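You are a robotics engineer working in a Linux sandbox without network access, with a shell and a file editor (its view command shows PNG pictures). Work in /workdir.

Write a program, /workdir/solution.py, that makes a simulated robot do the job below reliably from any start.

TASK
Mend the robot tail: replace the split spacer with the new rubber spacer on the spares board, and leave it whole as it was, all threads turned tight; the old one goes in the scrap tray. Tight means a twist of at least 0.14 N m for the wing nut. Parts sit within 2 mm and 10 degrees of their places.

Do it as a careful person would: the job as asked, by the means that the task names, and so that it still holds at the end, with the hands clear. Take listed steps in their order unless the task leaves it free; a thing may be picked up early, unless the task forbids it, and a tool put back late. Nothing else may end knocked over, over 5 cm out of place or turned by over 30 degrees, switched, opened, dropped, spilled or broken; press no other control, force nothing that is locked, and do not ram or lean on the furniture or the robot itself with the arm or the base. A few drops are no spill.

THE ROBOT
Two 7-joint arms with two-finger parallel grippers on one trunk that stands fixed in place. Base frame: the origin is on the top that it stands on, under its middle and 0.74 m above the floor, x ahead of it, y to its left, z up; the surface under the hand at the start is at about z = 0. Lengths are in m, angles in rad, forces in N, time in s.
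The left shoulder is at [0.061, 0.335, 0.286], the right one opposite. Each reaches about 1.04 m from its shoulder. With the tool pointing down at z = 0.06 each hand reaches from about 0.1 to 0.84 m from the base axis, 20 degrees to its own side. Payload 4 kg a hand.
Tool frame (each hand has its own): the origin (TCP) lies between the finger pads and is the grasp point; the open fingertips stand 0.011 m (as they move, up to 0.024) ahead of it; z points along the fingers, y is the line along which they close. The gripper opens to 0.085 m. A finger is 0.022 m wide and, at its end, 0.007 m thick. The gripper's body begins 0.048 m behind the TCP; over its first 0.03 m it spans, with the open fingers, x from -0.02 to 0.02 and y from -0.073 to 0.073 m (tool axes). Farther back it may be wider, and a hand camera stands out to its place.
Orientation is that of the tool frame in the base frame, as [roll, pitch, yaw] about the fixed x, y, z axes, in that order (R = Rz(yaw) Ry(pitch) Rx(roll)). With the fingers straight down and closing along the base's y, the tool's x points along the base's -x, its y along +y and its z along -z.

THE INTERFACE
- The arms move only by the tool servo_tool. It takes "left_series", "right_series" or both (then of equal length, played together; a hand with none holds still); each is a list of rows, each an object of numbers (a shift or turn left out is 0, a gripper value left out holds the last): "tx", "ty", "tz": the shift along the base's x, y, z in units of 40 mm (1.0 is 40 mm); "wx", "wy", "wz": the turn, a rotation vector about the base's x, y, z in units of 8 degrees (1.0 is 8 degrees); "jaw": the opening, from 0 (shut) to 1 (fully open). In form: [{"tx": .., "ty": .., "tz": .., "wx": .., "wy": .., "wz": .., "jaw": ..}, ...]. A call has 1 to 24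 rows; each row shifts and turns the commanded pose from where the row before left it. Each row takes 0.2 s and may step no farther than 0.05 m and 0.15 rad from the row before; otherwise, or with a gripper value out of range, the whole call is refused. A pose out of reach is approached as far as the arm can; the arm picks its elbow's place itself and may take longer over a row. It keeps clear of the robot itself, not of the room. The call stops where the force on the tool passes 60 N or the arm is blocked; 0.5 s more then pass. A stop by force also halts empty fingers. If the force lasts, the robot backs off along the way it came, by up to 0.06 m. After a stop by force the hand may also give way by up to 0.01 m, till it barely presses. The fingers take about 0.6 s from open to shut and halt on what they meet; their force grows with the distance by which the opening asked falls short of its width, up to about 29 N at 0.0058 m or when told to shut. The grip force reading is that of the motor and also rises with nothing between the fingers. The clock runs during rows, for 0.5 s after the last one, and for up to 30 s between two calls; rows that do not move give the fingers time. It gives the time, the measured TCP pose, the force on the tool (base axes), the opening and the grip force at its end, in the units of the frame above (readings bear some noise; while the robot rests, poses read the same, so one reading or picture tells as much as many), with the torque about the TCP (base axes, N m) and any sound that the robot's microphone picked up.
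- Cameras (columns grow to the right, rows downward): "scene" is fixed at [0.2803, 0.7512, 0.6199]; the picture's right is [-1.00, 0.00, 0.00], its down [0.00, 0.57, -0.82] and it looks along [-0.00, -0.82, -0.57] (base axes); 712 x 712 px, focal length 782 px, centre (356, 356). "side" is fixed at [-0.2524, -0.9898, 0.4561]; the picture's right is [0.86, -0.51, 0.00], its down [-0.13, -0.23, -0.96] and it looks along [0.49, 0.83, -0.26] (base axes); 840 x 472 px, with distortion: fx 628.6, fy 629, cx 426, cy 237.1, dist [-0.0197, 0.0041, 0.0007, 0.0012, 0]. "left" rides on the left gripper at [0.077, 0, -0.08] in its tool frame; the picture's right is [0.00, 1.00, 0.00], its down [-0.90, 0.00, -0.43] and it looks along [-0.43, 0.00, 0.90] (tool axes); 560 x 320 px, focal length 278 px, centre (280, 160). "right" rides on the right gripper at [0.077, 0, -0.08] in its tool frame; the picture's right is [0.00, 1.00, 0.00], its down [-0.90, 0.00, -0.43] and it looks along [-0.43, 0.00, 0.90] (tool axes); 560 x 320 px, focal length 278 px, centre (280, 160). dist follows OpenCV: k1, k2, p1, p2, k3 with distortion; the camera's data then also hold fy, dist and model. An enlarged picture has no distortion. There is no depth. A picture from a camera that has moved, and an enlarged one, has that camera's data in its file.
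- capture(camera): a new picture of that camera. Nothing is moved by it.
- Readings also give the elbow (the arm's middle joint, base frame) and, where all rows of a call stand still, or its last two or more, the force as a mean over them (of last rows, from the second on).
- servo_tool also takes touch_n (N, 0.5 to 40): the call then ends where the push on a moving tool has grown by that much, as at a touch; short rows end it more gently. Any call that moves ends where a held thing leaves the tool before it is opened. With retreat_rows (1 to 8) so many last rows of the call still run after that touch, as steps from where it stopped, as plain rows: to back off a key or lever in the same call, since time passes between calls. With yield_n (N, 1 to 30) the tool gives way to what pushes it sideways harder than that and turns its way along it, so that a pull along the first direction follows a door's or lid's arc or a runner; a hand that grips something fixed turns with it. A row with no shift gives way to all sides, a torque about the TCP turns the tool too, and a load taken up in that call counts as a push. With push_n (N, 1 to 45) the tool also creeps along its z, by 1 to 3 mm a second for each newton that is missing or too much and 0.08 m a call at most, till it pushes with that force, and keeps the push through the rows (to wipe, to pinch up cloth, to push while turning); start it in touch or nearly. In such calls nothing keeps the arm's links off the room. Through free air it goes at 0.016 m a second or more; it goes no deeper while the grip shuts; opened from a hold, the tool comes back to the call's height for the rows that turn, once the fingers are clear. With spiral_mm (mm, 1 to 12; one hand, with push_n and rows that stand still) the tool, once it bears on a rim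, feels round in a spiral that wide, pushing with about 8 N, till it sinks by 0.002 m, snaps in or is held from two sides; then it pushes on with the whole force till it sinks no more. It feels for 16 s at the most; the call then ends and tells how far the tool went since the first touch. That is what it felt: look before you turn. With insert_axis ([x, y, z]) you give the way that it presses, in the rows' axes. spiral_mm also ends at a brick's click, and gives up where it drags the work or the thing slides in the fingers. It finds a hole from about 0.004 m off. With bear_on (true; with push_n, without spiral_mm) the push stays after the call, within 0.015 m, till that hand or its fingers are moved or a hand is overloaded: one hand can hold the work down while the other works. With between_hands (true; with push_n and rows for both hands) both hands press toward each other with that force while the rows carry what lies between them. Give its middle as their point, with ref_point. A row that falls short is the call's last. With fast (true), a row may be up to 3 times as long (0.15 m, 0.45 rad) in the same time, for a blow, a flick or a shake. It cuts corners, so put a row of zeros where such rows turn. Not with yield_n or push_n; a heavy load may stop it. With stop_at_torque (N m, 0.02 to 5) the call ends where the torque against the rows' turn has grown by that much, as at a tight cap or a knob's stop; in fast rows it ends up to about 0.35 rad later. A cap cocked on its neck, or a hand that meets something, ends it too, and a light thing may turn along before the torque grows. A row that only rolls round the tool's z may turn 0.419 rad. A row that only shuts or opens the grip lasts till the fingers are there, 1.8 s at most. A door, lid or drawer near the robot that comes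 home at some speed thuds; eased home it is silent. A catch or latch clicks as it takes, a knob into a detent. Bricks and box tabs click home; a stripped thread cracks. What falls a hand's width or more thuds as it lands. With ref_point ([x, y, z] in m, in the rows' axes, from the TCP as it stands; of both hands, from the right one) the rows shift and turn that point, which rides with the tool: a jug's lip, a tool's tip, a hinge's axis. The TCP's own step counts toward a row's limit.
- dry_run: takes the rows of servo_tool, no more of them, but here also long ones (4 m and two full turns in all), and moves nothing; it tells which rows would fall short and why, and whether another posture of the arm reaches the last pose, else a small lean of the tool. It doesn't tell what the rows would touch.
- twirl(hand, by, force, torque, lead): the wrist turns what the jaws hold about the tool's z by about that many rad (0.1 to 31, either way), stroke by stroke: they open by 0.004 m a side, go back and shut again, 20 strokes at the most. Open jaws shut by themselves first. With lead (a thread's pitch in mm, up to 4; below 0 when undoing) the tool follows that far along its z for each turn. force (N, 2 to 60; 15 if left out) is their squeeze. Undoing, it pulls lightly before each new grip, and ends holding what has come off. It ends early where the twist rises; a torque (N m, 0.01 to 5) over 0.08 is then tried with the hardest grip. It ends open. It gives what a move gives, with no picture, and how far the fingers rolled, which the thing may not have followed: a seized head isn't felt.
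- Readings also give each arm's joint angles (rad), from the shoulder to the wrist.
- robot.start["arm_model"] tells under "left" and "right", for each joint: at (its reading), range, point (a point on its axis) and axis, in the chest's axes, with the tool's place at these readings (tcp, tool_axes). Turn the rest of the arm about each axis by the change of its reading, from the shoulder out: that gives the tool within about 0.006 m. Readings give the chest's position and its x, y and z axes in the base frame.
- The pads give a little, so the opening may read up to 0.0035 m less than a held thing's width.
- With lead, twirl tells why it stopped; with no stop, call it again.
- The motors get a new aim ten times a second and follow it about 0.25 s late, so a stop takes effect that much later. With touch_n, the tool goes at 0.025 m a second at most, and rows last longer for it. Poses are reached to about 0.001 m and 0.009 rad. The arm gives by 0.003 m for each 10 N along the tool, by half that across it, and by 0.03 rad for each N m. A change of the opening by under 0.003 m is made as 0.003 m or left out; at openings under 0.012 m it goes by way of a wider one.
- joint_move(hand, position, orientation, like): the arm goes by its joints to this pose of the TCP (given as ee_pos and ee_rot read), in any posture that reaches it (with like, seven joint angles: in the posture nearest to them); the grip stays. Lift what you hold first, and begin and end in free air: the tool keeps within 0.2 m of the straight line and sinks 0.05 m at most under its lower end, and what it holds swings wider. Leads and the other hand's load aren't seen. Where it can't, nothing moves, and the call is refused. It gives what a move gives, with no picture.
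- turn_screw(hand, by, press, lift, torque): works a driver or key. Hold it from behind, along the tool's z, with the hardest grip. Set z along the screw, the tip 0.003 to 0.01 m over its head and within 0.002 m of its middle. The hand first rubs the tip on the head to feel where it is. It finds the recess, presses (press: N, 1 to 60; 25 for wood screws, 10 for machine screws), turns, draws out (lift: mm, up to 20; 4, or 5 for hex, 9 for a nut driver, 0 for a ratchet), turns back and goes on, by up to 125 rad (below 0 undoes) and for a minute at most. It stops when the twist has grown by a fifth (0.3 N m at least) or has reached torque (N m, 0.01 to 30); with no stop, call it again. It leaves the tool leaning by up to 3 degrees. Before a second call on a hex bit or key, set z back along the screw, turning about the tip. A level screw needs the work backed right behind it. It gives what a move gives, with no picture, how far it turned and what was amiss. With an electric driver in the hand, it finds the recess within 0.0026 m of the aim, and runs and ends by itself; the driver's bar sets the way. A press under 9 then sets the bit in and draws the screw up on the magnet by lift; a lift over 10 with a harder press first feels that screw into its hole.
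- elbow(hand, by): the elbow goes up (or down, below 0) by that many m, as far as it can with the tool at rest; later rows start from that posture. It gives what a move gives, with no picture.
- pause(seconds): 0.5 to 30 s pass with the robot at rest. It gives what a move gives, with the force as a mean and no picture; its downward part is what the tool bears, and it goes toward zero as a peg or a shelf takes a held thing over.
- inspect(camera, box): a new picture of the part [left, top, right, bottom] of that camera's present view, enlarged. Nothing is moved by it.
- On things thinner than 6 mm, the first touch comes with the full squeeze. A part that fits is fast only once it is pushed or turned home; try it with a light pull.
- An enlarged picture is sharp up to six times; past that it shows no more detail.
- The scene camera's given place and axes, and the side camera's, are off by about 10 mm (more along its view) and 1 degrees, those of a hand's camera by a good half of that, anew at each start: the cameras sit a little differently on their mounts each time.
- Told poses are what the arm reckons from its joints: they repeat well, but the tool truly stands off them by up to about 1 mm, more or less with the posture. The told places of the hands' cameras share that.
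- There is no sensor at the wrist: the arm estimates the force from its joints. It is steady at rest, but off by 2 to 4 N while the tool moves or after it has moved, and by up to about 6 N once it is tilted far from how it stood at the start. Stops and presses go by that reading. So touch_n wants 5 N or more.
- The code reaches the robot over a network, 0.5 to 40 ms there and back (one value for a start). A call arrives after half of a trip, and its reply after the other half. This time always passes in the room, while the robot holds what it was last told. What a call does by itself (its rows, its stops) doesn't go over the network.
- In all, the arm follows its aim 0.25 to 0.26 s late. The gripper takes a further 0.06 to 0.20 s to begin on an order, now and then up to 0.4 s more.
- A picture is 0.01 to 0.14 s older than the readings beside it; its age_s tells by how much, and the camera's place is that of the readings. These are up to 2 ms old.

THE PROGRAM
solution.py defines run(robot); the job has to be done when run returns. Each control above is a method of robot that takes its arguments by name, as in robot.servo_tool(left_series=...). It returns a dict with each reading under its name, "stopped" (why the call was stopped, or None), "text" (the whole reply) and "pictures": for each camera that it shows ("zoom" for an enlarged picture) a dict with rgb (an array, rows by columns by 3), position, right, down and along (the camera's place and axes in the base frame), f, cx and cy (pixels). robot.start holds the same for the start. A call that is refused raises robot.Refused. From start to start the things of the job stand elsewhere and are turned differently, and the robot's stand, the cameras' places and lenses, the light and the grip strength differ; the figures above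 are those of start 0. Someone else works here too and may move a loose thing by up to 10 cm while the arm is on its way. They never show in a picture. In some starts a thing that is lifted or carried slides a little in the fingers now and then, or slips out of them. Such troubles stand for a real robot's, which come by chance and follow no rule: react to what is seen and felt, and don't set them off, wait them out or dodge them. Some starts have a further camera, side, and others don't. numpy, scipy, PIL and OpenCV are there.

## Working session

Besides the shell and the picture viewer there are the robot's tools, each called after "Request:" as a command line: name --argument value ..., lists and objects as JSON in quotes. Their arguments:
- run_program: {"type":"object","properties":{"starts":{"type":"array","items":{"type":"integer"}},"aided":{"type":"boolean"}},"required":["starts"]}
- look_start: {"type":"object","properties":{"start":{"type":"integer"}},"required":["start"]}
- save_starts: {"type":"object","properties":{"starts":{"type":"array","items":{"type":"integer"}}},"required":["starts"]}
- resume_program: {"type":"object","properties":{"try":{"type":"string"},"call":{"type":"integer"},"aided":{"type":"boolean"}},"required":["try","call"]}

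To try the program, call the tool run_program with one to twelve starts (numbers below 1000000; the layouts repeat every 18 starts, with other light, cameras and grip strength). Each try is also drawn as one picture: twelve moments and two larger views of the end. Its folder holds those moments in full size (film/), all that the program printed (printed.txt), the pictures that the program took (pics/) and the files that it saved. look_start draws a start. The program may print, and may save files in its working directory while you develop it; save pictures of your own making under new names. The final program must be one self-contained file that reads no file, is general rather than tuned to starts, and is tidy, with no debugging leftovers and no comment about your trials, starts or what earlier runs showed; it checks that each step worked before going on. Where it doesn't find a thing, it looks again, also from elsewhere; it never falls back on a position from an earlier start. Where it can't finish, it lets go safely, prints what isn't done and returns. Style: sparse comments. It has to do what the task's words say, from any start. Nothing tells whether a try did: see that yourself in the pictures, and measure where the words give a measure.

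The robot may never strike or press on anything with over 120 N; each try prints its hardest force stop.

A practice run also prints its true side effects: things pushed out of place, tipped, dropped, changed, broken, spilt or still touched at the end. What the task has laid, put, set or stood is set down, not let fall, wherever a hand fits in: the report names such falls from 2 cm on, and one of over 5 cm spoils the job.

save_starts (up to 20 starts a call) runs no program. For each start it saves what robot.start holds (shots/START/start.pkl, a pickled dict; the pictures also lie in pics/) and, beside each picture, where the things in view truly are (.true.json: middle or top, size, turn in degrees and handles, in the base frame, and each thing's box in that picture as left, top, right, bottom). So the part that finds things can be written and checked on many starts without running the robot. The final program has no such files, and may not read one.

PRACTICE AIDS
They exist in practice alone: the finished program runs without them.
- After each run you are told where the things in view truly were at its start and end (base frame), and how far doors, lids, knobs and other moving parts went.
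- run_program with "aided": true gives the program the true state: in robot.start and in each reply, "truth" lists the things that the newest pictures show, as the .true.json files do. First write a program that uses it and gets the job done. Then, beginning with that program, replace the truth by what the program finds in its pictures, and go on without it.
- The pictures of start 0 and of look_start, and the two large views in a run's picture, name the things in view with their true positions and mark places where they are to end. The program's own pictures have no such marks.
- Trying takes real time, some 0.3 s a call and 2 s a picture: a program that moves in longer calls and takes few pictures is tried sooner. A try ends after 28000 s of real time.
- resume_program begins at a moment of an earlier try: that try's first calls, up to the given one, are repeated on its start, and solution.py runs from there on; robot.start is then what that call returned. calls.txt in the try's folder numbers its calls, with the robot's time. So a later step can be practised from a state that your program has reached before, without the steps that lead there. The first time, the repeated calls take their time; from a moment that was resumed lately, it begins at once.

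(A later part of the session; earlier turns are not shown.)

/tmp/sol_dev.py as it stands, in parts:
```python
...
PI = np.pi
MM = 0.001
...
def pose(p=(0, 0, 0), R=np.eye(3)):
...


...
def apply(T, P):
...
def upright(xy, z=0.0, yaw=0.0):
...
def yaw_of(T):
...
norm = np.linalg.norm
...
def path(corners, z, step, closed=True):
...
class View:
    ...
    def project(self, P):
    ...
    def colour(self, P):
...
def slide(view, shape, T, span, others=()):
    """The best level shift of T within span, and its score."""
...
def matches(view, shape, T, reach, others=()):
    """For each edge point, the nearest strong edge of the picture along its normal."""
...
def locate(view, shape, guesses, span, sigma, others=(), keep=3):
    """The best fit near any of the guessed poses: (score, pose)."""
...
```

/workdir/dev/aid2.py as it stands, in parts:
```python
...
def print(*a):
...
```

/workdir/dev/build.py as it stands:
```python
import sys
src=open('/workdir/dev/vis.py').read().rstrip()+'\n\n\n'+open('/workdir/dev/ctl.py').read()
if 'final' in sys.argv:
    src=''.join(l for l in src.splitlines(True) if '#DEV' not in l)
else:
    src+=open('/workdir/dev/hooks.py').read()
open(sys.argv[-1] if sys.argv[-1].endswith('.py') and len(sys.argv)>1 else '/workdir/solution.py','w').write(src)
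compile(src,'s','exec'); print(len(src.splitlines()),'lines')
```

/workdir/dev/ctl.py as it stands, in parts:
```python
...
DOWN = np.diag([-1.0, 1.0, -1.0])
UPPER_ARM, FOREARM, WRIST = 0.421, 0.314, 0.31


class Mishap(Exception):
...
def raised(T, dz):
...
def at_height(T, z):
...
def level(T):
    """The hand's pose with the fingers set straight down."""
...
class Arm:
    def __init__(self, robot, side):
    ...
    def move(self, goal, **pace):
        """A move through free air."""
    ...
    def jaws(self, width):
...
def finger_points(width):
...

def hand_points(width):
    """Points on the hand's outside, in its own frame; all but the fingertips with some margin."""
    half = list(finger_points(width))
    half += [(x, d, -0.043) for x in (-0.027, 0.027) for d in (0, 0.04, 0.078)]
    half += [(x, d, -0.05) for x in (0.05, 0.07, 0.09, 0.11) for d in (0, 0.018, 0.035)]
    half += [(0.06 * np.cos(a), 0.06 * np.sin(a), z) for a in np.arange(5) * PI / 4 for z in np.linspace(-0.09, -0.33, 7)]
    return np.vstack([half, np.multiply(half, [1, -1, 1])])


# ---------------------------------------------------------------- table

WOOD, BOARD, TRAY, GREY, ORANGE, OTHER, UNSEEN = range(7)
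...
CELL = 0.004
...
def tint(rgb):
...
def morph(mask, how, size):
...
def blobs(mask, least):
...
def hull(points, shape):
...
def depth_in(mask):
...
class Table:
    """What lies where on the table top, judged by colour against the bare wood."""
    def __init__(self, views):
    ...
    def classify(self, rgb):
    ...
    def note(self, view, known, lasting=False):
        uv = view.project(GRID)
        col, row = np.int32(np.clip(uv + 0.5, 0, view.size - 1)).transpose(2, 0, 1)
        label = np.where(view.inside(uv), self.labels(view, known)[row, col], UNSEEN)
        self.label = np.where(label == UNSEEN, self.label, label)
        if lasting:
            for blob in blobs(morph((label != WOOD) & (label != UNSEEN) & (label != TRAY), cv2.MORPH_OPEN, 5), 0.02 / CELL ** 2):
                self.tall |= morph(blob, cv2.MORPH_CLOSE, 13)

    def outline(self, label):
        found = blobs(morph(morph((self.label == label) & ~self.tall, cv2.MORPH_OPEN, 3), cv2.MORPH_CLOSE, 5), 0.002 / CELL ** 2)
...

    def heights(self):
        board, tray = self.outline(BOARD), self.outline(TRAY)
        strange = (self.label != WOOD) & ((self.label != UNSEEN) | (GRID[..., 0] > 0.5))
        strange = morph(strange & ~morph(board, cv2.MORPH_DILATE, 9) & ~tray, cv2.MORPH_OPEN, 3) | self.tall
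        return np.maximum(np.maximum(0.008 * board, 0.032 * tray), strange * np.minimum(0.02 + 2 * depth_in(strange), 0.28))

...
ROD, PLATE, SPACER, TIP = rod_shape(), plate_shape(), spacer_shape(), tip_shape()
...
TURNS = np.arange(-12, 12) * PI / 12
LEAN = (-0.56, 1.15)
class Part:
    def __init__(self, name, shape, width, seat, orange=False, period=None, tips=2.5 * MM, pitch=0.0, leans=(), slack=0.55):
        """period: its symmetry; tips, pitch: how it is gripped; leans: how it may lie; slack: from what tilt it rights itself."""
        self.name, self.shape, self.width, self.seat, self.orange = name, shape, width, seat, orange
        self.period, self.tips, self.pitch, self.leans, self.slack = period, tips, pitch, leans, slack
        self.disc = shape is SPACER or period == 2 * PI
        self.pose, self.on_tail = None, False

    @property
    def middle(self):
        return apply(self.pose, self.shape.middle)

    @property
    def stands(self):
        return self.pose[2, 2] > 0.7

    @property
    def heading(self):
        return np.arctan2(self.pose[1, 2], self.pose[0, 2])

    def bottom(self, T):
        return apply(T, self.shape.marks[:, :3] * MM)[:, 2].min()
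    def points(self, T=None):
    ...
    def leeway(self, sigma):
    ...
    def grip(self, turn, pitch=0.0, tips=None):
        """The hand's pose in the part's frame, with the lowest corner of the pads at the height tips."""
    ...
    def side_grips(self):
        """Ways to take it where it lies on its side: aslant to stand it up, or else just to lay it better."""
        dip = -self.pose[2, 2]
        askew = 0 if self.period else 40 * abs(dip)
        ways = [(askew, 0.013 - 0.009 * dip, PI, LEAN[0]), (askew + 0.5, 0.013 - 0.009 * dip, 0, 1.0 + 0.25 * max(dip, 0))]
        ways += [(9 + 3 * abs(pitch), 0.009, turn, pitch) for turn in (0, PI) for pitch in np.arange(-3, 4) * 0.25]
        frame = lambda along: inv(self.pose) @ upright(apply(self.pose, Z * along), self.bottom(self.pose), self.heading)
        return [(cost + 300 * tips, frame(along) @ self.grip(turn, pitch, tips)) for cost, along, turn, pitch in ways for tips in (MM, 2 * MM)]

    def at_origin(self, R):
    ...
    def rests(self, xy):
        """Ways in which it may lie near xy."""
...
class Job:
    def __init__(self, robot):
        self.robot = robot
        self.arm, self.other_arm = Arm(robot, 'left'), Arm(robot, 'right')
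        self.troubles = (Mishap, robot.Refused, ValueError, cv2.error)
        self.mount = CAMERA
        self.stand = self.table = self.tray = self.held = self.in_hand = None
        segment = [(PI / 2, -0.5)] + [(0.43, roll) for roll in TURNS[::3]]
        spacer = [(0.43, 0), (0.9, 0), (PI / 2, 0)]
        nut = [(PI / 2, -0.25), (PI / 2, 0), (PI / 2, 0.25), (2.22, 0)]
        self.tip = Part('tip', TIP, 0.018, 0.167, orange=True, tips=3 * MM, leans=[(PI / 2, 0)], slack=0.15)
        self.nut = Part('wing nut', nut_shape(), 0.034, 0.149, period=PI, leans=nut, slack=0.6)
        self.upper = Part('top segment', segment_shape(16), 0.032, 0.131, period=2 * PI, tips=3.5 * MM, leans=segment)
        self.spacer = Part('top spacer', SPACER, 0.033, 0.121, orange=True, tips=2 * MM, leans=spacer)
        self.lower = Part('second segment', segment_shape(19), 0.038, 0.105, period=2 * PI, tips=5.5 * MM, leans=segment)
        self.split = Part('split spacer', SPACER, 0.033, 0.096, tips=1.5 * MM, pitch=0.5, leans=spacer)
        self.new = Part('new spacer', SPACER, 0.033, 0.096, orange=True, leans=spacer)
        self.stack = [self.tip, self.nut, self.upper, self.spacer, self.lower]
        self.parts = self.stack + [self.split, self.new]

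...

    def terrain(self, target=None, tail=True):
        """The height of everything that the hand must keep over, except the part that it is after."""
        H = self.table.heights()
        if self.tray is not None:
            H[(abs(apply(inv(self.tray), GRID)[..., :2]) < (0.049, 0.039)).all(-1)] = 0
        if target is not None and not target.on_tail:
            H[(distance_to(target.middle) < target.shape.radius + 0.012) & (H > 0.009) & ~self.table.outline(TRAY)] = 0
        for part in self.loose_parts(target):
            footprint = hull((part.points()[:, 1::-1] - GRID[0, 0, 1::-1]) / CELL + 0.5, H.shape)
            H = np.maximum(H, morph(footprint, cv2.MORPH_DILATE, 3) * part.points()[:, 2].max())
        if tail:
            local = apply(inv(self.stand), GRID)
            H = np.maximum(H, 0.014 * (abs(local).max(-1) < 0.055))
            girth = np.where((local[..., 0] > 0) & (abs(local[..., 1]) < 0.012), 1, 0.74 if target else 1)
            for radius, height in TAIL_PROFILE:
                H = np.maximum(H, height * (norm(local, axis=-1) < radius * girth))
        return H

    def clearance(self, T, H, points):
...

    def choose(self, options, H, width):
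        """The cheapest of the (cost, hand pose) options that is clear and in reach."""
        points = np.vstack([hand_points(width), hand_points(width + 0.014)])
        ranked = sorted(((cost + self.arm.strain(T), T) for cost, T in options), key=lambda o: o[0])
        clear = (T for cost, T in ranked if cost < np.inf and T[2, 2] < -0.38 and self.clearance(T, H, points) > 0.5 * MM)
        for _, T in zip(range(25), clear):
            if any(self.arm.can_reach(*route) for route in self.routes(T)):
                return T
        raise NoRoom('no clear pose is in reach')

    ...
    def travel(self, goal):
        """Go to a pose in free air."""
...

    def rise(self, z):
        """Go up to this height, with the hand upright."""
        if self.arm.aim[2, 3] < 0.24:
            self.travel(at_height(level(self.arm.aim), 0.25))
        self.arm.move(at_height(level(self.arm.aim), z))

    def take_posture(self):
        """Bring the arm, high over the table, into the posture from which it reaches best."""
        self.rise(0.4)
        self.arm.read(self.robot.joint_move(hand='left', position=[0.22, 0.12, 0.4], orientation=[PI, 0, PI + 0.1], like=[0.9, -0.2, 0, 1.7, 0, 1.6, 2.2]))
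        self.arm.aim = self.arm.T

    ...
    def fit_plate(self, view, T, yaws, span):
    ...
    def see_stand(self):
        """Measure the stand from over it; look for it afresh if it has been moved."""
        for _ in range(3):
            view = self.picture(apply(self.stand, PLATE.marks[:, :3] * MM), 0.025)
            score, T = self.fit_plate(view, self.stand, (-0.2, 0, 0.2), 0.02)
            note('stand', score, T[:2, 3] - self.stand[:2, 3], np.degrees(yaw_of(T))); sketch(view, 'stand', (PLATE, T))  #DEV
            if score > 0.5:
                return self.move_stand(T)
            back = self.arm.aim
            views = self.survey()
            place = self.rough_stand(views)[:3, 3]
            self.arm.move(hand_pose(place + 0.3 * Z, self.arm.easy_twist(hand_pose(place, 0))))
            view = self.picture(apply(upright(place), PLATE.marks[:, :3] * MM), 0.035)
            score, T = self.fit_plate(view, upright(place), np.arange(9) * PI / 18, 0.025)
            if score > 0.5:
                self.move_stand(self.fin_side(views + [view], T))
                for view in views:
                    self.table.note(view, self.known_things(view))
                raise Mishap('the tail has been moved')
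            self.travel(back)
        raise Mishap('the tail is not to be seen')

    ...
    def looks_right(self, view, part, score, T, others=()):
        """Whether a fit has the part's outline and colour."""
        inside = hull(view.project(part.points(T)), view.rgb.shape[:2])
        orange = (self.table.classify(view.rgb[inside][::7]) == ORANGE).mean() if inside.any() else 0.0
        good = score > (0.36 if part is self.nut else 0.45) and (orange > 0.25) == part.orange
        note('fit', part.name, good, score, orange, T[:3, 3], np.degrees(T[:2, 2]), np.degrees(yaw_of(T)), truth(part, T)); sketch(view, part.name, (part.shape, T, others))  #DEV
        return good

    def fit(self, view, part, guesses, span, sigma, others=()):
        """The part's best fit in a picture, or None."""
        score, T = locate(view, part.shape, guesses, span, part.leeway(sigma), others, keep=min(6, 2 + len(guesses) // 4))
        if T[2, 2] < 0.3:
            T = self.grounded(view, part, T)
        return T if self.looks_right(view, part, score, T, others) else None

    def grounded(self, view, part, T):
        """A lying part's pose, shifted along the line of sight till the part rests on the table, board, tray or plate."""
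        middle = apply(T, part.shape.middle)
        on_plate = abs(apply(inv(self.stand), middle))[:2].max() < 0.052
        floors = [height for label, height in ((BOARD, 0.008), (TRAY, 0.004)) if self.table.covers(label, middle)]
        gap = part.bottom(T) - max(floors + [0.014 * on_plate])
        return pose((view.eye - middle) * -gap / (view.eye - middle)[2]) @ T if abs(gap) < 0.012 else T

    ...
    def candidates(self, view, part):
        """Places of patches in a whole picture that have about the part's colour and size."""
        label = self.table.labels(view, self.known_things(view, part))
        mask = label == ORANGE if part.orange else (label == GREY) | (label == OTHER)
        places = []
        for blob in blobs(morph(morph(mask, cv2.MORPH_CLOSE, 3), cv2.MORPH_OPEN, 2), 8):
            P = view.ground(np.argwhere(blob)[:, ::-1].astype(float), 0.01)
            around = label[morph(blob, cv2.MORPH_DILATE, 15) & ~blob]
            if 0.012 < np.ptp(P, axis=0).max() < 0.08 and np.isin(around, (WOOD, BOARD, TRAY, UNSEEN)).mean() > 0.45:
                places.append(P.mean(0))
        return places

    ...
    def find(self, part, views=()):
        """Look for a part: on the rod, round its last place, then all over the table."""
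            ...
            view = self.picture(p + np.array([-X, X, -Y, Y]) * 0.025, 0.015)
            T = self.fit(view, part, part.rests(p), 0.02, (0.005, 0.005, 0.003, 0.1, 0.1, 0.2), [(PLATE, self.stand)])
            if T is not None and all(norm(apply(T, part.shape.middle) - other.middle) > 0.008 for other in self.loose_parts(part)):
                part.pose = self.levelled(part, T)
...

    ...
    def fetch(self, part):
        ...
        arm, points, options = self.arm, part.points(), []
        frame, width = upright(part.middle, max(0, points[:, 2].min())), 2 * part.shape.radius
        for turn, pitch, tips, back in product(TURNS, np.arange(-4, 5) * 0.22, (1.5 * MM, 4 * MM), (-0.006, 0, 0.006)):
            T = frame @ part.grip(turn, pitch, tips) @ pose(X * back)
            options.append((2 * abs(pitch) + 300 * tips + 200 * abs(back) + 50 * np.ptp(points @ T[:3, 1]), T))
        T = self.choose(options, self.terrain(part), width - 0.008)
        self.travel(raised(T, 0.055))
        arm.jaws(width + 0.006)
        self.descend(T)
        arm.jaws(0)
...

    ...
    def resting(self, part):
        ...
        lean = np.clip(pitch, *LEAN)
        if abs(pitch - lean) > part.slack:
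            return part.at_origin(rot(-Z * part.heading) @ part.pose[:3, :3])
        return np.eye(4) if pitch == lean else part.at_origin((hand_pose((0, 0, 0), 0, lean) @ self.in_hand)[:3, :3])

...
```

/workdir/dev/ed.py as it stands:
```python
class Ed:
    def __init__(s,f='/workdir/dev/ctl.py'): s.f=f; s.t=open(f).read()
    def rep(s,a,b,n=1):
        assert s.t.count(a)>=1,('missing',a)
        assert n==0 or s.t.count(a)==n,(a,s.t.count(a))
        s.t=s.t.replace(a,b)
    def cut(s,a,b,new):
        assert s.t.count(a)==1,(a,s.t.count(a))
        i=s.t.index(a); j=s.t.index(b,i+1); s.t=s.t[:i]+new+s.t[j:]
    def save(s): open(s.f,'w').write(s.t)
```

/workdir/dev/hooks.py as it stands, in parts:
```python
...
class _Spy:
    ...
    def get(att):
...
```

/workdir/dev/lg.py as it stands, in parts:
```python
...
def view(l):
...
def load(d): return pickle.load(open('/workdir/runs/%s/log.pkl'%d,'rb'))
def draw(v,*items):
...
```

```bash
cd /workdir && cat > dev/t19.py <<'EOF'
from lg import *
np.set_printoptions(precision=2,suppress=True,linewidth=170)
g=np.mgrid[-33:35:2,-33:35:2,0:35:2].reshape(3,-1).T+0.3
F=g[SPACER.solid(g)]*MM
ims=[]
for d in sorted(glob.glob('/workdir/runs/0[12][0-9]_*')):
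    try: L=pickle.load(open(d+'/log.pkl','rb')); s=[l for l in L if l.get('tag')=='split spacer']
    except Exception: continue
    if not s: continue
    tab=Table([view(l) for l in L if l['tag']=='seek'][:1])
    out=d[-13:]
    for l in s[:3]:
        v=view(l); T=l['items'][0]; rgb=v.colour(apply(T,F))
        out+=' | z%.3f %s %s %.2f'%(T[2,3],np.bincount(tab.classify(rgb),minlength=6)[[0,3,5]]/len(rgb),np.median(tint(rgb)-tab.tint,0),np.median(rgb.mean(1))/tab.light)
    print(out); ims.append(np.uint8(view(s[0]).rgb))
cv2.imwrite('/tmp/m.png',np.vstack([np.hstack([cv2.resize(i,(350,200)) for i in ims[k:k+4]]) for k in (0,4,8)])[...,::-1])
EOF
python3 dev/t19.py; python3 - <<'EOF'
import pickle,glob
print(sorted(round(pickle.load(open(f,'rb'))['left_ee_pos'][2],3) for f in glob.glob('/workdir/shots/*/start.pkl')))
EOF
```

```text
ns/012_start0 | z0.096 [0.19 0.01 0.81] [0.15 0.03] 0.45 | z0.054 [0.26 0.01 0.73] [0.14 0.03] 0.33 | z0.005 [0.05 0.   0.94] [0.19 0.07] 0.37
ns/012_start1 | z0.096 [0.12 0.01 0.87] [0.16 0.05] 0.54 | z0.097 [0.09 0.04 0.87] [0.17 0.06] 0.53 | z0.096 [0.08 0.02 0.9 ] [0.16 0.05] 0.56
ns/012_start2 | z0.096 [0.22 0.   0.78] [0.16 0.05] 0.48 | z0.054 [0.04 0.37 0.57] [ 0.15 -0.01] 0.37 | z0.054 [0.04 0.37 0.57] [ 0.15 -0.01] 0.37
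ns/012_start4 | z0.096 [0.17 0.   0.83] [0.17 0.06] 0.49
ns/012_start9 | z0.096 [0.12 0.07 0.81] [0.17 0.04] 0.41 | z0.054 [0.16 0.02 0.82] [0.15 0.02] 0.24 | z0.004 [0.   0.   0.97] [0.2  0.06] 0.35
ns/019_start0 | z0.096 [0.04 0.1  0.86] [0.16 0.05] 0.44 | z0.054 [0.36 0.   0.64] [0.14 0.02] 0.32 | z0.005 [0.01 0.   0.99] [0.19 0.07] 0.39
ns/019_start1 | z0.096 [0.07 0.01 0.92] [0.16 0.05] 0.54 | z0.054 [0.13 0.11 0.76] [ 0.14 -0.03] 0.35 | z0.004 [0.02 0.   0.79] [0.17 0.01] 0.54
s/019_start11 | z0.096 [0.2  0.   0.79] [0.17 0.05] 0.48 | z0.054 [0.18 0.01 0.78] [0.17 0.03] 0.31 | z0.004 [0.   0.   0.79] [0.2  0.05] 0.50
s/019_start15 | z0.096 [0.06 0.1  0.84] [0.16 0.05] 0.40 | z0.054 [0.29 0.   0.7 ] [0.14 0.01] 0.22 | z0.005 [0. 0. 1.] [0.19 0.05] 0.32
ns/019_start2 | z0.096 [0.21 0.01 0.78] [0.16 0.04] 0.47 | z0.055 [0.03 0.37 0.59] [ 0.16 -0.01] 0.29 | z0.005 [0.26 0.   0.55] [ 0.14 -0.03] 0.56
ns/019_start3 | z0.096 [0.17 0.   0.83] [0.18 0.07] 0.54 | z0.054 [0.37 0.   0.61] [ 0.16 -0.  ] 0.38 | z0.005 [0.   0.   0.78] [0.18 0.03] 0.60
ns/019_start4 | z0.096 [0.02 0.13 0.84] [0.17 0.05] 0.50 | z0.054 [0.08 0.   0.91] [0.17 0.04] 0.29 | z0.004 [0. 0. 1.] [0.2  0.06] 0.45
ns/019_start6 | z0.096 [0.03 0.06 0.9 ] [0.16 0.04] 0.47 | z0.054 [0.21 0.01 0.78] [0.14 0.02] 0.24 | z0.004 [0. 0. 1.] [0.19 0.06] 0.40
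ns/019_start7 | z0.096 [0.09 0.09 0.82] [0.16 0.04] 0.38 | z0.054 [0.38 0.   0.62] [0.14 0.02] 0.23 | z0.004 [0.   0.   0.99] [0.18 0.06] 0.36
ns/019_start9 | z0.096 [0.04 0.11 0.85] [0.17 0.04] 0.42 | z0.054 [0.42 0.   0.57] [ 0.13 -0.  ] 0.29 | z0.004 [0. 0. 1.] [0.19 0.06] 0.34
ns/020_start1 | z0.096 [0.07 0.01 0.91] [0.16 0.05] 0.53 | z0.054 [0.15 0.12 0.72] [ 0.14 -0.02] 0.37 | z0.005 [0.01 0.   0.83] [0.17 0.01] 0.58
s/020_start10 | z0.096 [0.05 0.11 0.84] [0.17 0.05] 0.43 | z0.054 [0.35 0.   0.65] [0.14 0.02] 0.27 | z0.005 [0.   0.   0.99] [0.19 0.06] 0.45
s/020_start11 | z0.096 [0.18 0.   0.81] [0.17 0.05] 0.48 | z0.000 [0.02 0.   0.98] [0.18 0.07] 0.57 | z0.000 [0.02 0.   0.98] [0.18 0.08] 0.54
s/020_start13 | z0.096 [0.21 0.   0.79] [0.17 0.06] 0.45 | z0.053 [0.42 0.   0.56] [ 0.15 -0.02] 0.34 | z0.005 [0.   0.   0.79] [0.18 0.04] 0.52
s/020_start14 | z0.096 [0.17 0.01 0.82] [0.16 0.05] 0.38 | z0.054 [0.35 0.01 0.6 ] [ 0.16 -0.  ] 0.32 | z0.004 [0.  0.  0.8] [0.19 0.03] 0.49
s/020_start16 | z0.096 [0.1  0.08 0.83] [0.15 0.03] 0.56 | z0.055 [0.57 0.   0.42] [ 0.11 -0.01] 0.39 | z0.005 [0.   0.   0.99] [0.2  0.06] 0.54
ns/020_start5 | z0.096 [0.21 0.   0.79] [0.17 0.06] 0.44 | z0.054 [0.16 0.06 0.75] [0.17 0.04] 0.32 | z0.004 [0.01 0.   0.77] [0.16 0.  ] 0.49
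ns/020_start8 | z0.096 [0.04 0.09 0.87] [0.17 0.05] 0.46 | z0.054 [0.16 0.   0.84] [0.15 0.04] 0.32 | z0.005 [0.   0.   0.99] [0.2  0.09] 0.41
/022_start101 | z0.096 [0.21 0.   0.79] [0.17 0.07] 0.48 | z0.053 [0.15 0.   0.82] [0.17 0.04] 0.25 | z0.005 [0.   0.   0.83] [0.2  0.07] 0.48
/022_start102 | z0.096 [0.19 0.01 0.8 ] [0.18 0.08] 0.44 | z0.054 [0.18 0.01 0.81] [0.15 0.03] 0.34 | z0.004 [0.02 0.   0.97] [0.2  0.08] 0.36
/022_start103 | z0.096 [0.21 0.   0.78] [0.17 0.05] 0.46 | z0.055 [0.38 0.   0.57] [ 0.15 -0.02] 0.38 | z0.005 [0.   0.   0.82] [0.19 0.04] 0.51
/022_start104 | z0.096 [0.18 0.01 0.81] [0.16 0.04] 0.45 | z0.054 [0.4  0.   0.55] [ 0.14 -0.01] 0.35 | z0.005 [0.01 0.   0.82] [0.18 0.03] 0.58
/023_start101 | z0.096 [0.2  0.   0.79] [0.17 0.07] 0.46 | z0.054 [0.11 0.   0.85] [0.17 0.05] 0.27 | z0.005 [0.   0.   0.85] [0.2  0.07] 0.47
/023_start105 | z0.096 [0.04 0.06 0.9 ] [0.17 0.05] 0.47 | z0.054 [0.29 0.   0.7 ] [0.14 0.02] 0.28 | z0.004 [0. 0. 1.] [0.19 0.06] 0.39
[0.318, 0.318, 0.325, 0.332, 0.333, 0.337, 0.35, 0.353, 0.357, 0.368, 0.369, 0.374, 0.374, 0.374, 0.385, 0.391, 0.4, 0.411]
```

View /tmp/m.png

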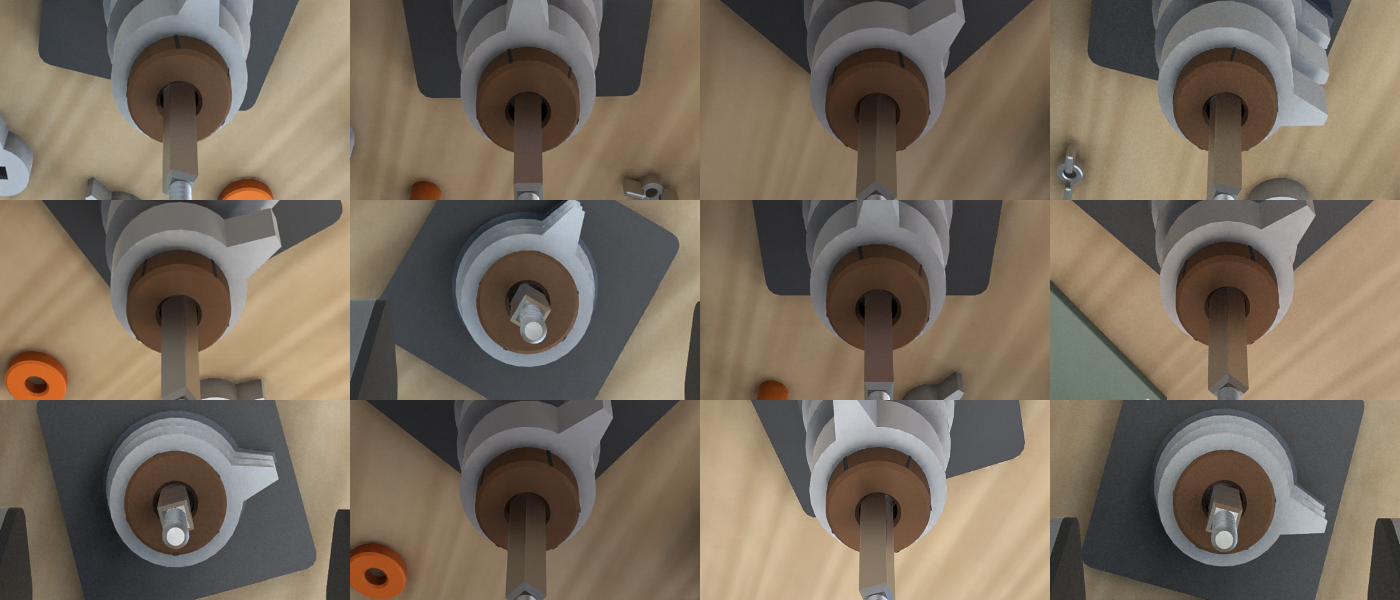

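```bash
cd /workdir && cp dev/ctl.py dev/ctl_023.py && cat > /tmp/e1.py <<'EOF'
import sys; sys.path.insert(0,'/workdir/dev')
from ed import Ed
e=Ed()
e.cut("def hand_points(width):","# ---------------------------------------------------------------- table",'''def hand_points(width, margin=MARGIN):
    """Points on the hand's outside, in its own frame; all but the fingers' with some margin."""
    half, wrist = list(finger_points(width)), 0.048 + 2.4 * margin
    half += [(x * (0.022 + margin), d, margin - 0.048) for x in (-1, 1) for d in (0, 0.04, 0.072 + margin)]
    half += [(x, d, margin - 0.055) for x in (0.05, 0.07, 0.09, 0.1 + 2 * margin) for d in (0, 0.018, 0.03 + margin)]
    half += [(wrist * np.cos(a), wrist * np.sin(a), z) for a in np.arange(5) * PI / 4 for z in np.linspace(-0.09, -0.33, 7)]
    return np.vstack([half, np.multiply(half, [1, -1, 1])])


''')
e.rep("UPPER_ARM, FOREARM, WRIST = 0.421, 0.314, 0.31\n","UPPER_ARM, FOREARM, WRIST = 0.421, 0.314, 0.31\nMARGIN = 0.005\n")
e.rep('''                self.tall |= morph(blob, cv2.MORPH_CLOSE, 13)
''','''                self.tall |= morph(blob, cv2.MORPH_CLOSE, 13)
            self.tall = ~np.any(blobs(~self.tall, 0.01 / CELL ** 2), 0)
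''')
e.rep("def heights(self):\n","def heights(self, margin):\n        \"\"\"A guess at the heights; unknown things are taken to rise steeply from their outlines.\"\"\"\n")
e.rep("np.minimum(0.02 + 2 * depth_in(strange), 0.28))","np.minimum(4 * margin + (1.4 + 120 * margin) * depth_in(strange), 0.28))")
e.rep("def terrain(self, target=None, tail=True):","def terrain(self, target=None, tail=True, margin=MARGIN):")
e.rep("H = self.table.heights()","H = self.table.heights(margin)")
e.rep("def choose(self, options, H, width):","def choose(self, options, H, width, margin=MARGIN):")
e.rep("np.vstack([hand_points(width), hand_points(width + 0.014)])","np.vstack([hand_points(width, margin), hand_points(width + 0.014, margin)])")
e.cut("        frame, width = upright(part.middle, max(0, points[:, 2].min()))","        self.travel(raised(T, 0.055))\n        arm.jaws(width + 0.006)",'''        frame, width = upright(part.middle, max(0, points[:, 2].min())), 2 * part.shape.radius
        H, hand = self.terrain(part), hand_points(width + 0.006)
        for turn, pitch, tips, back in product(TURNS, np.arange(-4, 5) * 0.22, (1.5 * MM, 4 * MM), (-0.006, 0, 0.006)):
            T = frame @ part.grip(turn, pitch, tips) @ pose(X * back)
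            tight = min(6, -300 * min(0, self.clearance(T, H, hand)))
            options.append((2 * abs(pitch) + 300 * tips + 200 * abs(back) + 50 * np.ptp(points @ T[:3, 1]) + tight, T))
        T = self.choose(options, self.terrain(part, margin=0), width - 0.008, margin=0)
''')
# rise
e.cut('    def rise(self, z):','    def take_posture(self):','''    def rise(self, z):
        """Go up to this height, with the hand upright and within easy reach."""
        arm = self.arm
        out = (arm.aim[:3, 3] - arm.shoulder) * (1, 1, 0)
        T = pose(-out * max(0, 1 - 0.55 / norm(out))) @ level(arm.aim)
        if self.stand is not None and T[2, 3] < 0.3:
            self.travel(raised(T, max(0, 0.04 - self.clearance(T, self.terrain(), hand_points(arm.width)))))
        arm.move(at_height(T, z))

''')
e.rep("self.fit_plate(view, self.stand, (-0.2, 0, 0.2), 0.02)","self.fit_plate(view, self.stand, np.arange(-2, 3) * 0.1, 0.02)")
# parts
e.cut("    def __init__(self, name, shape, width, seat, orange=False","        self.period, self.tips",'''    def __init__(self, name, shape, width, seat, colour, period=None, tips=2.5 * MM, pitch=0.0, leans=(), slack=0.55):
        """period: its symmetry; tips, pitch: how it is gripped; leans: how it may lie; slack: from what tilt it rights itself."""
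        self.name, self.shape, self.width, self.seat, self.colour = name, shape, width, seat, colour
''')
e.rep('''        self.disc = shape is SPACER or period == 2 * PI
''','''        self.disc = shape is SPACER or period == 2 * PI
        grid = np.mgrid[-33:35:2, -33:35:2, 0:35:2].reshape(3, -1).T + 0.3
        self.filling = grid[shape.solid(grid)] * MM
''')
e.rep("0.018, 0.167, orange=True,","0.018, 0.167, ORANGE,")
e.rep("0.034, 0.149, period","0.034, 0.149, GREY, period")
e.rep("0.032, 0.131, period","0.032, 0.131, GREY, period")
e.rep("0.038, 0.105, period","0.038, 0.105, GREY, period")
e.rep("0.033, 0.121, orange=True,","0.033, 0.121, ORANGE,")
e.rep("0.033, 0.096, orange=True,","0.033, 0.096, ORANGE,")
e.rep("0.033, 0.096, tips=1.5","0.033, 0.096, OTHER, tips=1.5")
e.rep("mask = label == ORANGE if part.orange else","mask = label == ORANGE if part.colour == ORANGE else")
e.rep('''        good = score > (0.36 if part is self.nut else 0.45) and (orange > 0.25) == part.orange
''','''        least = 0.45 if part is not self.nut else 0.36 if T[2, 2] > 0.7 else 0.3
        good = score > least and (orange > 0.25) == (part.colour == ORANGE)
''')
e.cut("    def fit(self, view, part, guesses","    def grounded(",'''    def stands_out(self, view, part, score, T):
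        """Whether a fit is a thing of its own in the part's colour, rather than a piece of something larger."""
        inside = view.colour(apply(T, part.filling))
        own = inside[self.table.classify(inside) == part.colour]
        if len(own) <= (0.25 if part in (self.nut, self.split) else 0.6) * len(inside):
            return False
        body, r = hull(view.project(part.points(T)), view.rgb.shape[:2]), int(0.008 * view.f / norm(T[:3, 3] - view.eye))
        around = view.rgb[morph(body, cv2.MORPH_DILATE, 2 * r + 1) & ~morph(body, cv2.MORPH_DILATE, r + 1)]
        label = self.table.classify(around)
        alike = (label == part.colour) & (abs(np.log((around.mean(1) + 8) / (np.median(own.mean(1)) + 8))) < 0.35)
        note('   stands out', len(own) / len(inside), alike.mean(), np.bincount(label).max() / len(label))  #DEV
        return alike.mean() < 0.35 and (score > 0.45 or np.bincount(label).max() > 0.7 * len(label))

    def fit(self, view, part, guesses, span, sigma, others=(), afresh=False):
        """The part's best fit in a picture, or None."""
        score, T = locate(view, part.shape, guesses, span, part.leeway(sigma), others, keep=min(6, 2 + len(guesses) // 4))
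        if T[2, 2] < 0.3:
            T = self.grounded(view, part, T)
        return T if self.looks_right(view, part, score, T, others) and (not afresh or self.stands_out(view, part, score, T)) else None

''')
e.rep("(0.005, 0.005, 0.003, 0.1, 0.1, 0.2), [(PLATE, self.stand)])\n            if T is not None and all","(0.005, 0.005, 0.003, 0.1, 0.1, 0.2), [(PLATE, self.stand)], afresh=True)\n            if T is not None and all")
# nut
e.rep("(PI / 2, 0.25), (2.22, 0)]","(PI / 2, 0.25), (2.22, 0), (PI, 0)]")
e.rep('''        return np.arctan2(self.pose[1, 2], self.pose[0, 2])
''','''        axis = self.pose[:3, 1 if self.upside_down else 2]
        return np.arctan2(axis[1], axis[0])
''')
e.rep('''    @property
    def heading(self):''','''    @property
    def upside_down(self):
        return self.pose[2, 2] < -0.9

    @property
    def heading(self):''')
e.cut("        dip = -self.pose[2, 2]\n","        ways += [(9",'''        dip = -self.pose[2, 2]
        askew = 0 if self.period else 40 * abs(dip)
        if self.period and dip < 0.3:
            ways = [(0, 0.013, PI, 0)]
        else:
            ways = [(askew, 0.013 - 0.009 * dip, PI, LEAN[0]), (askew + 0.5, 0.013 - 0.009 * dip, 0, 1.0 + 0.25 * np.clip(dip, 0, 0.6))]
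''')
e.rep("        if abs(pitch - lean) > part.slack:\n","        if abs(pitch - lean) > part.slack and not part.upside_down:\n")
e.save()
EOF
python3 /tmp/e1.py && python3 dev/build.py && grep -n "orange" dev/ctl.py dev/hooks.py | cut -c1-140
```

```text
1668 lines
dev/ctl.py:596:        orange = (self.table.classify(view.rgb[inside][::7]) == ORANGE).mean() if inside.any() else 0.0
dev/ctl.py:598:        good = score > least and (orange > 0.25) == (part.colour == ORANGE)
dev/ctl.py:599:        note('fit', part.name, good, score, orange, T[:3, 3], np.degrees(T[:2, 2]), np.degrees(yaw_of(T)), truth(part, T)); s
```

```bash
cd /workdir && cat > dev/t20.py <<'EOF'
from lg import *
class R:
    start=pickle.load(open('/workdir/shots/0/start.pkl','rb')); Refused=KeyError
j=Job(R); P={p.name:p for p in j.parts}
S.note=lambda *a: last.append(a); S.sketch=lambda *a: None
names = {'tip': 'tail tip', 'wing nut': 'wing nut', 'split spacer': 'split spacer'}
n=[0,0]
for d in sorted(glob.glob('/workdir/runs/02[023]_*')):
    L=pickle.load(open(d+'/log.pkl','rb'))
    j.table=Table([view(l) for l in L if l['tag']=='seek'][:1])
    for i,l in enumerate(L):
        if l['tag'] not in P: continue
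        p=P[l['tag']]; T=l['items'][0]; v=view(l); last=[]
        c=apply(T,p.shape.middle+(X*0.0065 if p.period==2*PI else 0))
        if c[2]>0.04: continue
        name=names.get(p.name,'tail segment' if p.period else 'rubber spacer')
        ts=[t for t in l['truth'] or [] if t['name']==name and 'centre' in t]
        err=min([norm(c-t['centre']) for t in ts]+[1])
        _,_,_,w,off=matches(v,p.shape,T,2.5,[(PLATE,l['stand'])]); sc=float((w*np.exp(-(off/1.2)**2)).mean()) if len(off)>20 else 0
        S._S['truth']=None
        if not j.looks_right(v,p,sc,T): continue
        last=[]; ok=j.stands_out(v,p,sc,T); n[int(err<0.012)]+=1
        if ok!=(err<0.012): print(d[-13:],int(l['t']),p.name,'err %.3f sc %.2f'%(err,sc),'accepted' if ok else 'rejected',last, int(np.degrees(np.arccos(T[2,2]*.9999))))
print(n)
EOF
python3 dev/t20.py
```

```text
022_start2004 429 wing nut err 0.013 sc 0.51 accepted [('   stands out', 0.5198412698412699, np.float64(0.006120367222033322), np.float64(0.9891193471608296))] 91
023_start2006 449 wing nut err 1.000 sc 0.42 accepted [('   stands out', 0.7380952380952381, np.float64(0.0), np.float64(1.0))] 1
023_start2006 456 wing nut err 1.000 sc 0.47 accepted [('   stands out', 0.6309523809523809, np.float64(0.0), np.float64(1.0))] 0
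023_start3001 660 top segment err 0.191 sc 0.59 accepted [('   stands out', 0.6082535885167464, np.float64(0.003526093088857546), np.float64(0.560472496473907))] 79
[37, 545]
```

```bash
cd /workdir && cat > /tmp/e2.py <<'EOF'
import sys; sys.path.insert(0,'/workdir/dev')
from ed import Ed
e=Ed()
e.rep('''leans=(), slack=0.55):
        """period: its symmetry; tips, pitch: how it is gripped; leans: how it may lie; slack: from what tilt it rights itself."""
''','''leans=(), slack=0.55, purity=0.75):
        """period: its symmetry; tips, pitch: how it is gripped; leans: how it may lie; slack: from what tilt it rights itself;
        purity: how much of it shows its colour at the least."""
''')
e.rep("self.pitch, self.leans, self.slack = period, tips, pitch, leans, slack","self.pitch, self.leans, self.slack, self.purity = period, tips, pitch, leans, slack, purity")
e.rep("slack=0.15)","slack=0.15, purity=0.5)")
e.rep("leans=nut, slack=0.6)","leans=nut, slack=0.6, purity=0.25)")
e.rep("pitch=0.5, leans=spacer)","pitch=0.5, leans=spacer, purity=0.25)")
e.rep("(0.25 if part in (self.nut, self.split) else 0.6) * len(inside)","part.purity * len(inside)")
e.save()
EOF
python3 /tmp/e2.py && python3 dev/build.py && cat > dev/t21.py <<'EOF'
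from lg import *
class R:
    start=pickle.load(open('/workdir/shots/0/start.pkl','rb')); Refused=KeyError
j=Job(R); p=j.nut
S.note=lambda *a: last.append(a); S.sketch=lambda *a: None
for d in sorted(glob.glob('/workdir/runs/023_start200*')):
    L=pickle.load(open(d+'/log.pkl','rb'))
    j.table=Table([view(l) for l in L if l['tag']=='seek'][:1])
    for i,l in enumerate(L):
        if l['tag']!='wing nut': continue
        T=l['items'][0]; v=view(l); last=[]; j.stand=l['stand']
        c=apply(T,p.shape.middle)
        ts=[t for t in l['truth'] or [] if t['name']=='wing nut' and 'centre' in t]
        if c[2]>0.03 or not ts or ts[0]['tilt']<20 and l['t']<300: continue
        t=ts[0]
        if norm(c-t['centre'])>0.03: continue
        t0=time.time()
        T=j.fit(v,p,p.rests(c+np.array([0.004,-0.003,0])),0.02,(0.005,0.005,0.003,0.1,0.1,0.2),[(PLATE,j.stand)],afresh=True)
        print(d[-4:],int(l['t']),'true tilt',t['tilt'],'->',None if T is None else (int(np.degrees(np.arccos(T[2,2]*.99999))),((apply(T,p.shape.middle)-t['centre'])*1000).round(1).tolist()),'%.2f'%last[0][3],'%.1fs'%(time.time()-t0),flush=True)
EOF
timeout 570 python3 dev/t21.py
```

```text
1669 lines
2005 328 true tilt 26 -> (4, [2.7, 2.4, 5.1]) 0.51 1.6s
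2005 365 true tilt 0 -> (3, [0.7, -0.2, 1.6]) 0.51 1.5s
2005 380 true tilt 0 -> (1, [-1.0, -0.4, -2.6]) 0.49 1.5s
2005 412 true tilt 0 -> (0, [-0.1, -0.6, -2.1]) 0.49 1.5s
2005 426 true tilt 0 -> (1, [0.0, -0.3, -2.3]) 0.50 1.5s
2005 457 true tilt 0 -> (1, [-0.3, -0.5, -2.4]) 0.50 1.5s
2005 486 true tilt 0 -> (0, [0.3, -0.3, -0.9]) 0.50 1.5s
2005 520 true tilt 0 -> (3, [-0.2, 0.1, -1.2]) 0.52 1.5s
2005 526 true tilt 0 -> (3, [-0.9, 0.0, -2.5]) 0.49 1.5s
2005 565 true tilt 0 -> (2, [-0.3, 0.1, -1.9]) 0.54 1.5s
2005 573 true tilt 0 -> (0, [-0.1, -0.3, -1.0]) 0.65 1.5s
2005 595 true tilt 0 -> (1, [-0.1, -0.1, -0.9]) 0.56 1.5s
2005 602 true tilt 0 -> (0, [-0.0, 0.4, -0.2]) 0.56 1.6s
2006 421 true tilt 180 -> (0, [-0.2, 0.0, 5.1]) 0.48 1.5s
2006 427 true tilt 180 -> (0, [0.1, 0.1, 5.8]) 0.44 1.5s
2006 484 true tilt 90 -> (87, [-0.0, -0.6, 0.2]) 0.42 1.6s
2006 490 true tilt 90 -> (92, [0.2, -0.7, -0.0]) 0.57 1.8s
2006 515 true tilt 90 -> (92, [0.0, -0.4, -0.0]) 0.58 1.9s
2006 526 true tilt 90 -> (90, [0.2, -0.6, -0.0]) 0.65 1.7s
2006 550 true tilt 90 -> (93, [2.9, 1.0, 0.7]) 0.47 1.7s
2006 561 true tilt 90 -> (91, [-0.2, -0.8, -0.0]) 0.58 1.8s
2006 566 true tilt 90 -> (92, [-0.2, -0.8, -0.0]) 0.65 1.9s
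2006 587 true tilt 90 -> (85, [0.2, 0.2, 0.5]) 0.43 1.6s
2006 598 true tilt 90 -> (89, [0.3, -0.0, -0.0]) 0.63 1.5s
2006 623 true tilt 90 -> (89, [2.3, 2.2, -0.0]) 0.45 1.5s
2006 634 true tilt 90 -> (89, [0.3, 0.3, 0.0]) 0.43 1.5s
2006 663 true tilt 0 -> (2, [4.2, -2.2, 2.6]) 0.58 1.5s
2006 666 true tilt 0 -> (0, [-0.5, 0.2, -1.5]) 0.47 1.5s
2006 672 true tilt 0 -> (1, [-0.6, -0.1, -1.2]) 0.48 1.5s
2006 677 true tilt 0 -> (4, [1.1, -1.7, 3.7]) 0.45 1.7s
2006 701 true tilt 0 -> (0, [-0.6, 0.2, -0.3]) 0.59 1.7s
2006 703 true tilt 0 -> (0, [-0.6, 0.1, -0.3]) 0.61 1.6s
2007 331 true tilt 0 -> (3, [0.2, 1.6, -2.7]) 0.48 1.6s
2007 369 true tilt 0 -> (0, [0.3, 1.7, -1.1]) 0.59 1.5s
2007 377 true tilt 0 -> (1, [-0.2, 1.3, -0.7]) 0.62 1.5s
2007 401 true tilt 0 -> (1, [0.4, 0.5, -0.1]) 0.65 1.6s
2007 403 true tilt 0 -> (1, [-0.0, 0.8, -0.8]) 0.65 1.6s
2007 436 true tilt 90 -> (91, [-0.7, 1.0, 1.6]) 0.40 1.6s
2007 443 true tilt 90 -> (89, [-0.5, 1.5, 0.0]) 0.59 1.8s
2007 470 true tilt 90 -> (89, [0.0, 0.2, 0.3]) 0.55 2.0s
2007 480 true tilt 90 -> (89, [0.0, 0.5, 0.1]) 0.62 2.0s
2007 505 true tilt 90 -> (87, [0.2, 0.7, 1.4]) 0.48 2.1s
2007 547 true tilt 90 -> (89, [0.1, 0.8, 0.0]) 0.33 1.9s
```

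```bash
cd /workdir && cat > /tmp/t.py <<'EOF'
import sys; sys.path.insert(0,'/workdir/dev')
from lg import *
class R:
    start=pickle.load(open('/workdir/shots/0/start.pkl','rb')); Refused=KeyError
j=Job(R); p=j.nut
L=load('023_start2006'); ims=[]
for l in L:
    if l['tag']=='wing nut' and 415<l['t']<460:
        v=view(l); ts=[t for t in l['truth'] if t['name']=='wing nut']; 
        print(int(l['t']),[{k:t[k] for k in ('centre','yaw','tilt') if k in t} for t in ts])
        c=np.array(ts[0]['centre']) if ts else apply(l['items'][0],p.shape.middle)
        G=p.rests(c); row=[]
        for sel in (lambda T:T[2,2]>0.99,lambda T:T[2,2]<-0.99):
            sc,T=locate(v,p.shape,[g for g in G if sel(g)],0.02,p.leeway((0.005,0.005,0.003,0.1,0.1,0.2)),keep=6)
            print('   %.2f'%sc,apply(T,p.shape.middle).round(4),round(p.bottom(T),4),np.degrees(yaw_of(T)).round(), 'slide',max(slide(v,p.shape,g,0.02)[0] for g in G if sel(g)))
            row.append(draw(v,(p.shape,T)))
        ims.append(np.hstack([np.uint8(v.rgb)]+row))
cv2.imwrite('/tmp/m.png',np.vstack(ims[:4])[...,::-1])
EOF
python3 /tmp/t.py
```

```text
416 [{'centre': [0.366, -0.062, 0.008], 'yaw': -157.0, 'tilt': 180}]
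   0.00 [ 0.366  -0.062   0.0071] 0.0 0.0 slide 0.0
   0.00 [ 0.366  -0.062   0.0071] 0.0 -90.0 slide 0.0
418 [{'centre': [0.366, -0.062, 0.008], 'yaw': -157.0, 'tilt': 180}]
   0.00 [ 0.366  -0.062   0.0071] 0.0 0.0 slide 0.0
   0.00 [ 0.366  -0.062   0.0071] 0.0 -90.0 slide 0.0
421 [{'centre': [0.366, -0.062, 0.008], 'yaw': -157.0, 'tilt': 180}]
   0.48 [ 0.3658 -0.062   0.0131] 0.0059 33.0 slide 0.6723232184772036
   0.30 [ 0.3645 -0.0598  0.0075] 0.0003 33.0 slide 0.6082102118228538
427 [{'centre': [0.366, -0.062, 0.008], 'yaw': -157.0, 'tilt': 180}]
   0.45 [ 0.3661 -0.0618  0.0138] 0.0066 29.0 slide 0.6082250296362643
   0.40 [ 0.3662 -0.0619  0.0081] 0.0008 -164.0 slide 0.5937918483591277
449 []
   0.42 [ 0.3653 -0.0618  0.0138] 0.0066 165.0 slide 0.7457425668768612
   0.32 [ 0.3637 -0.0598  0.0081] -0.0003 164.0 slide 0.6113365050923761
456 []
   0.47 [ 0.3655 -0.0611  0.0122] 0.005 166.0 slide 0.6135309997176772
   0.47 [ 0.3655 -0.061   0.0056] -0.0016 -19.0 slide 0.5708606287426852
```

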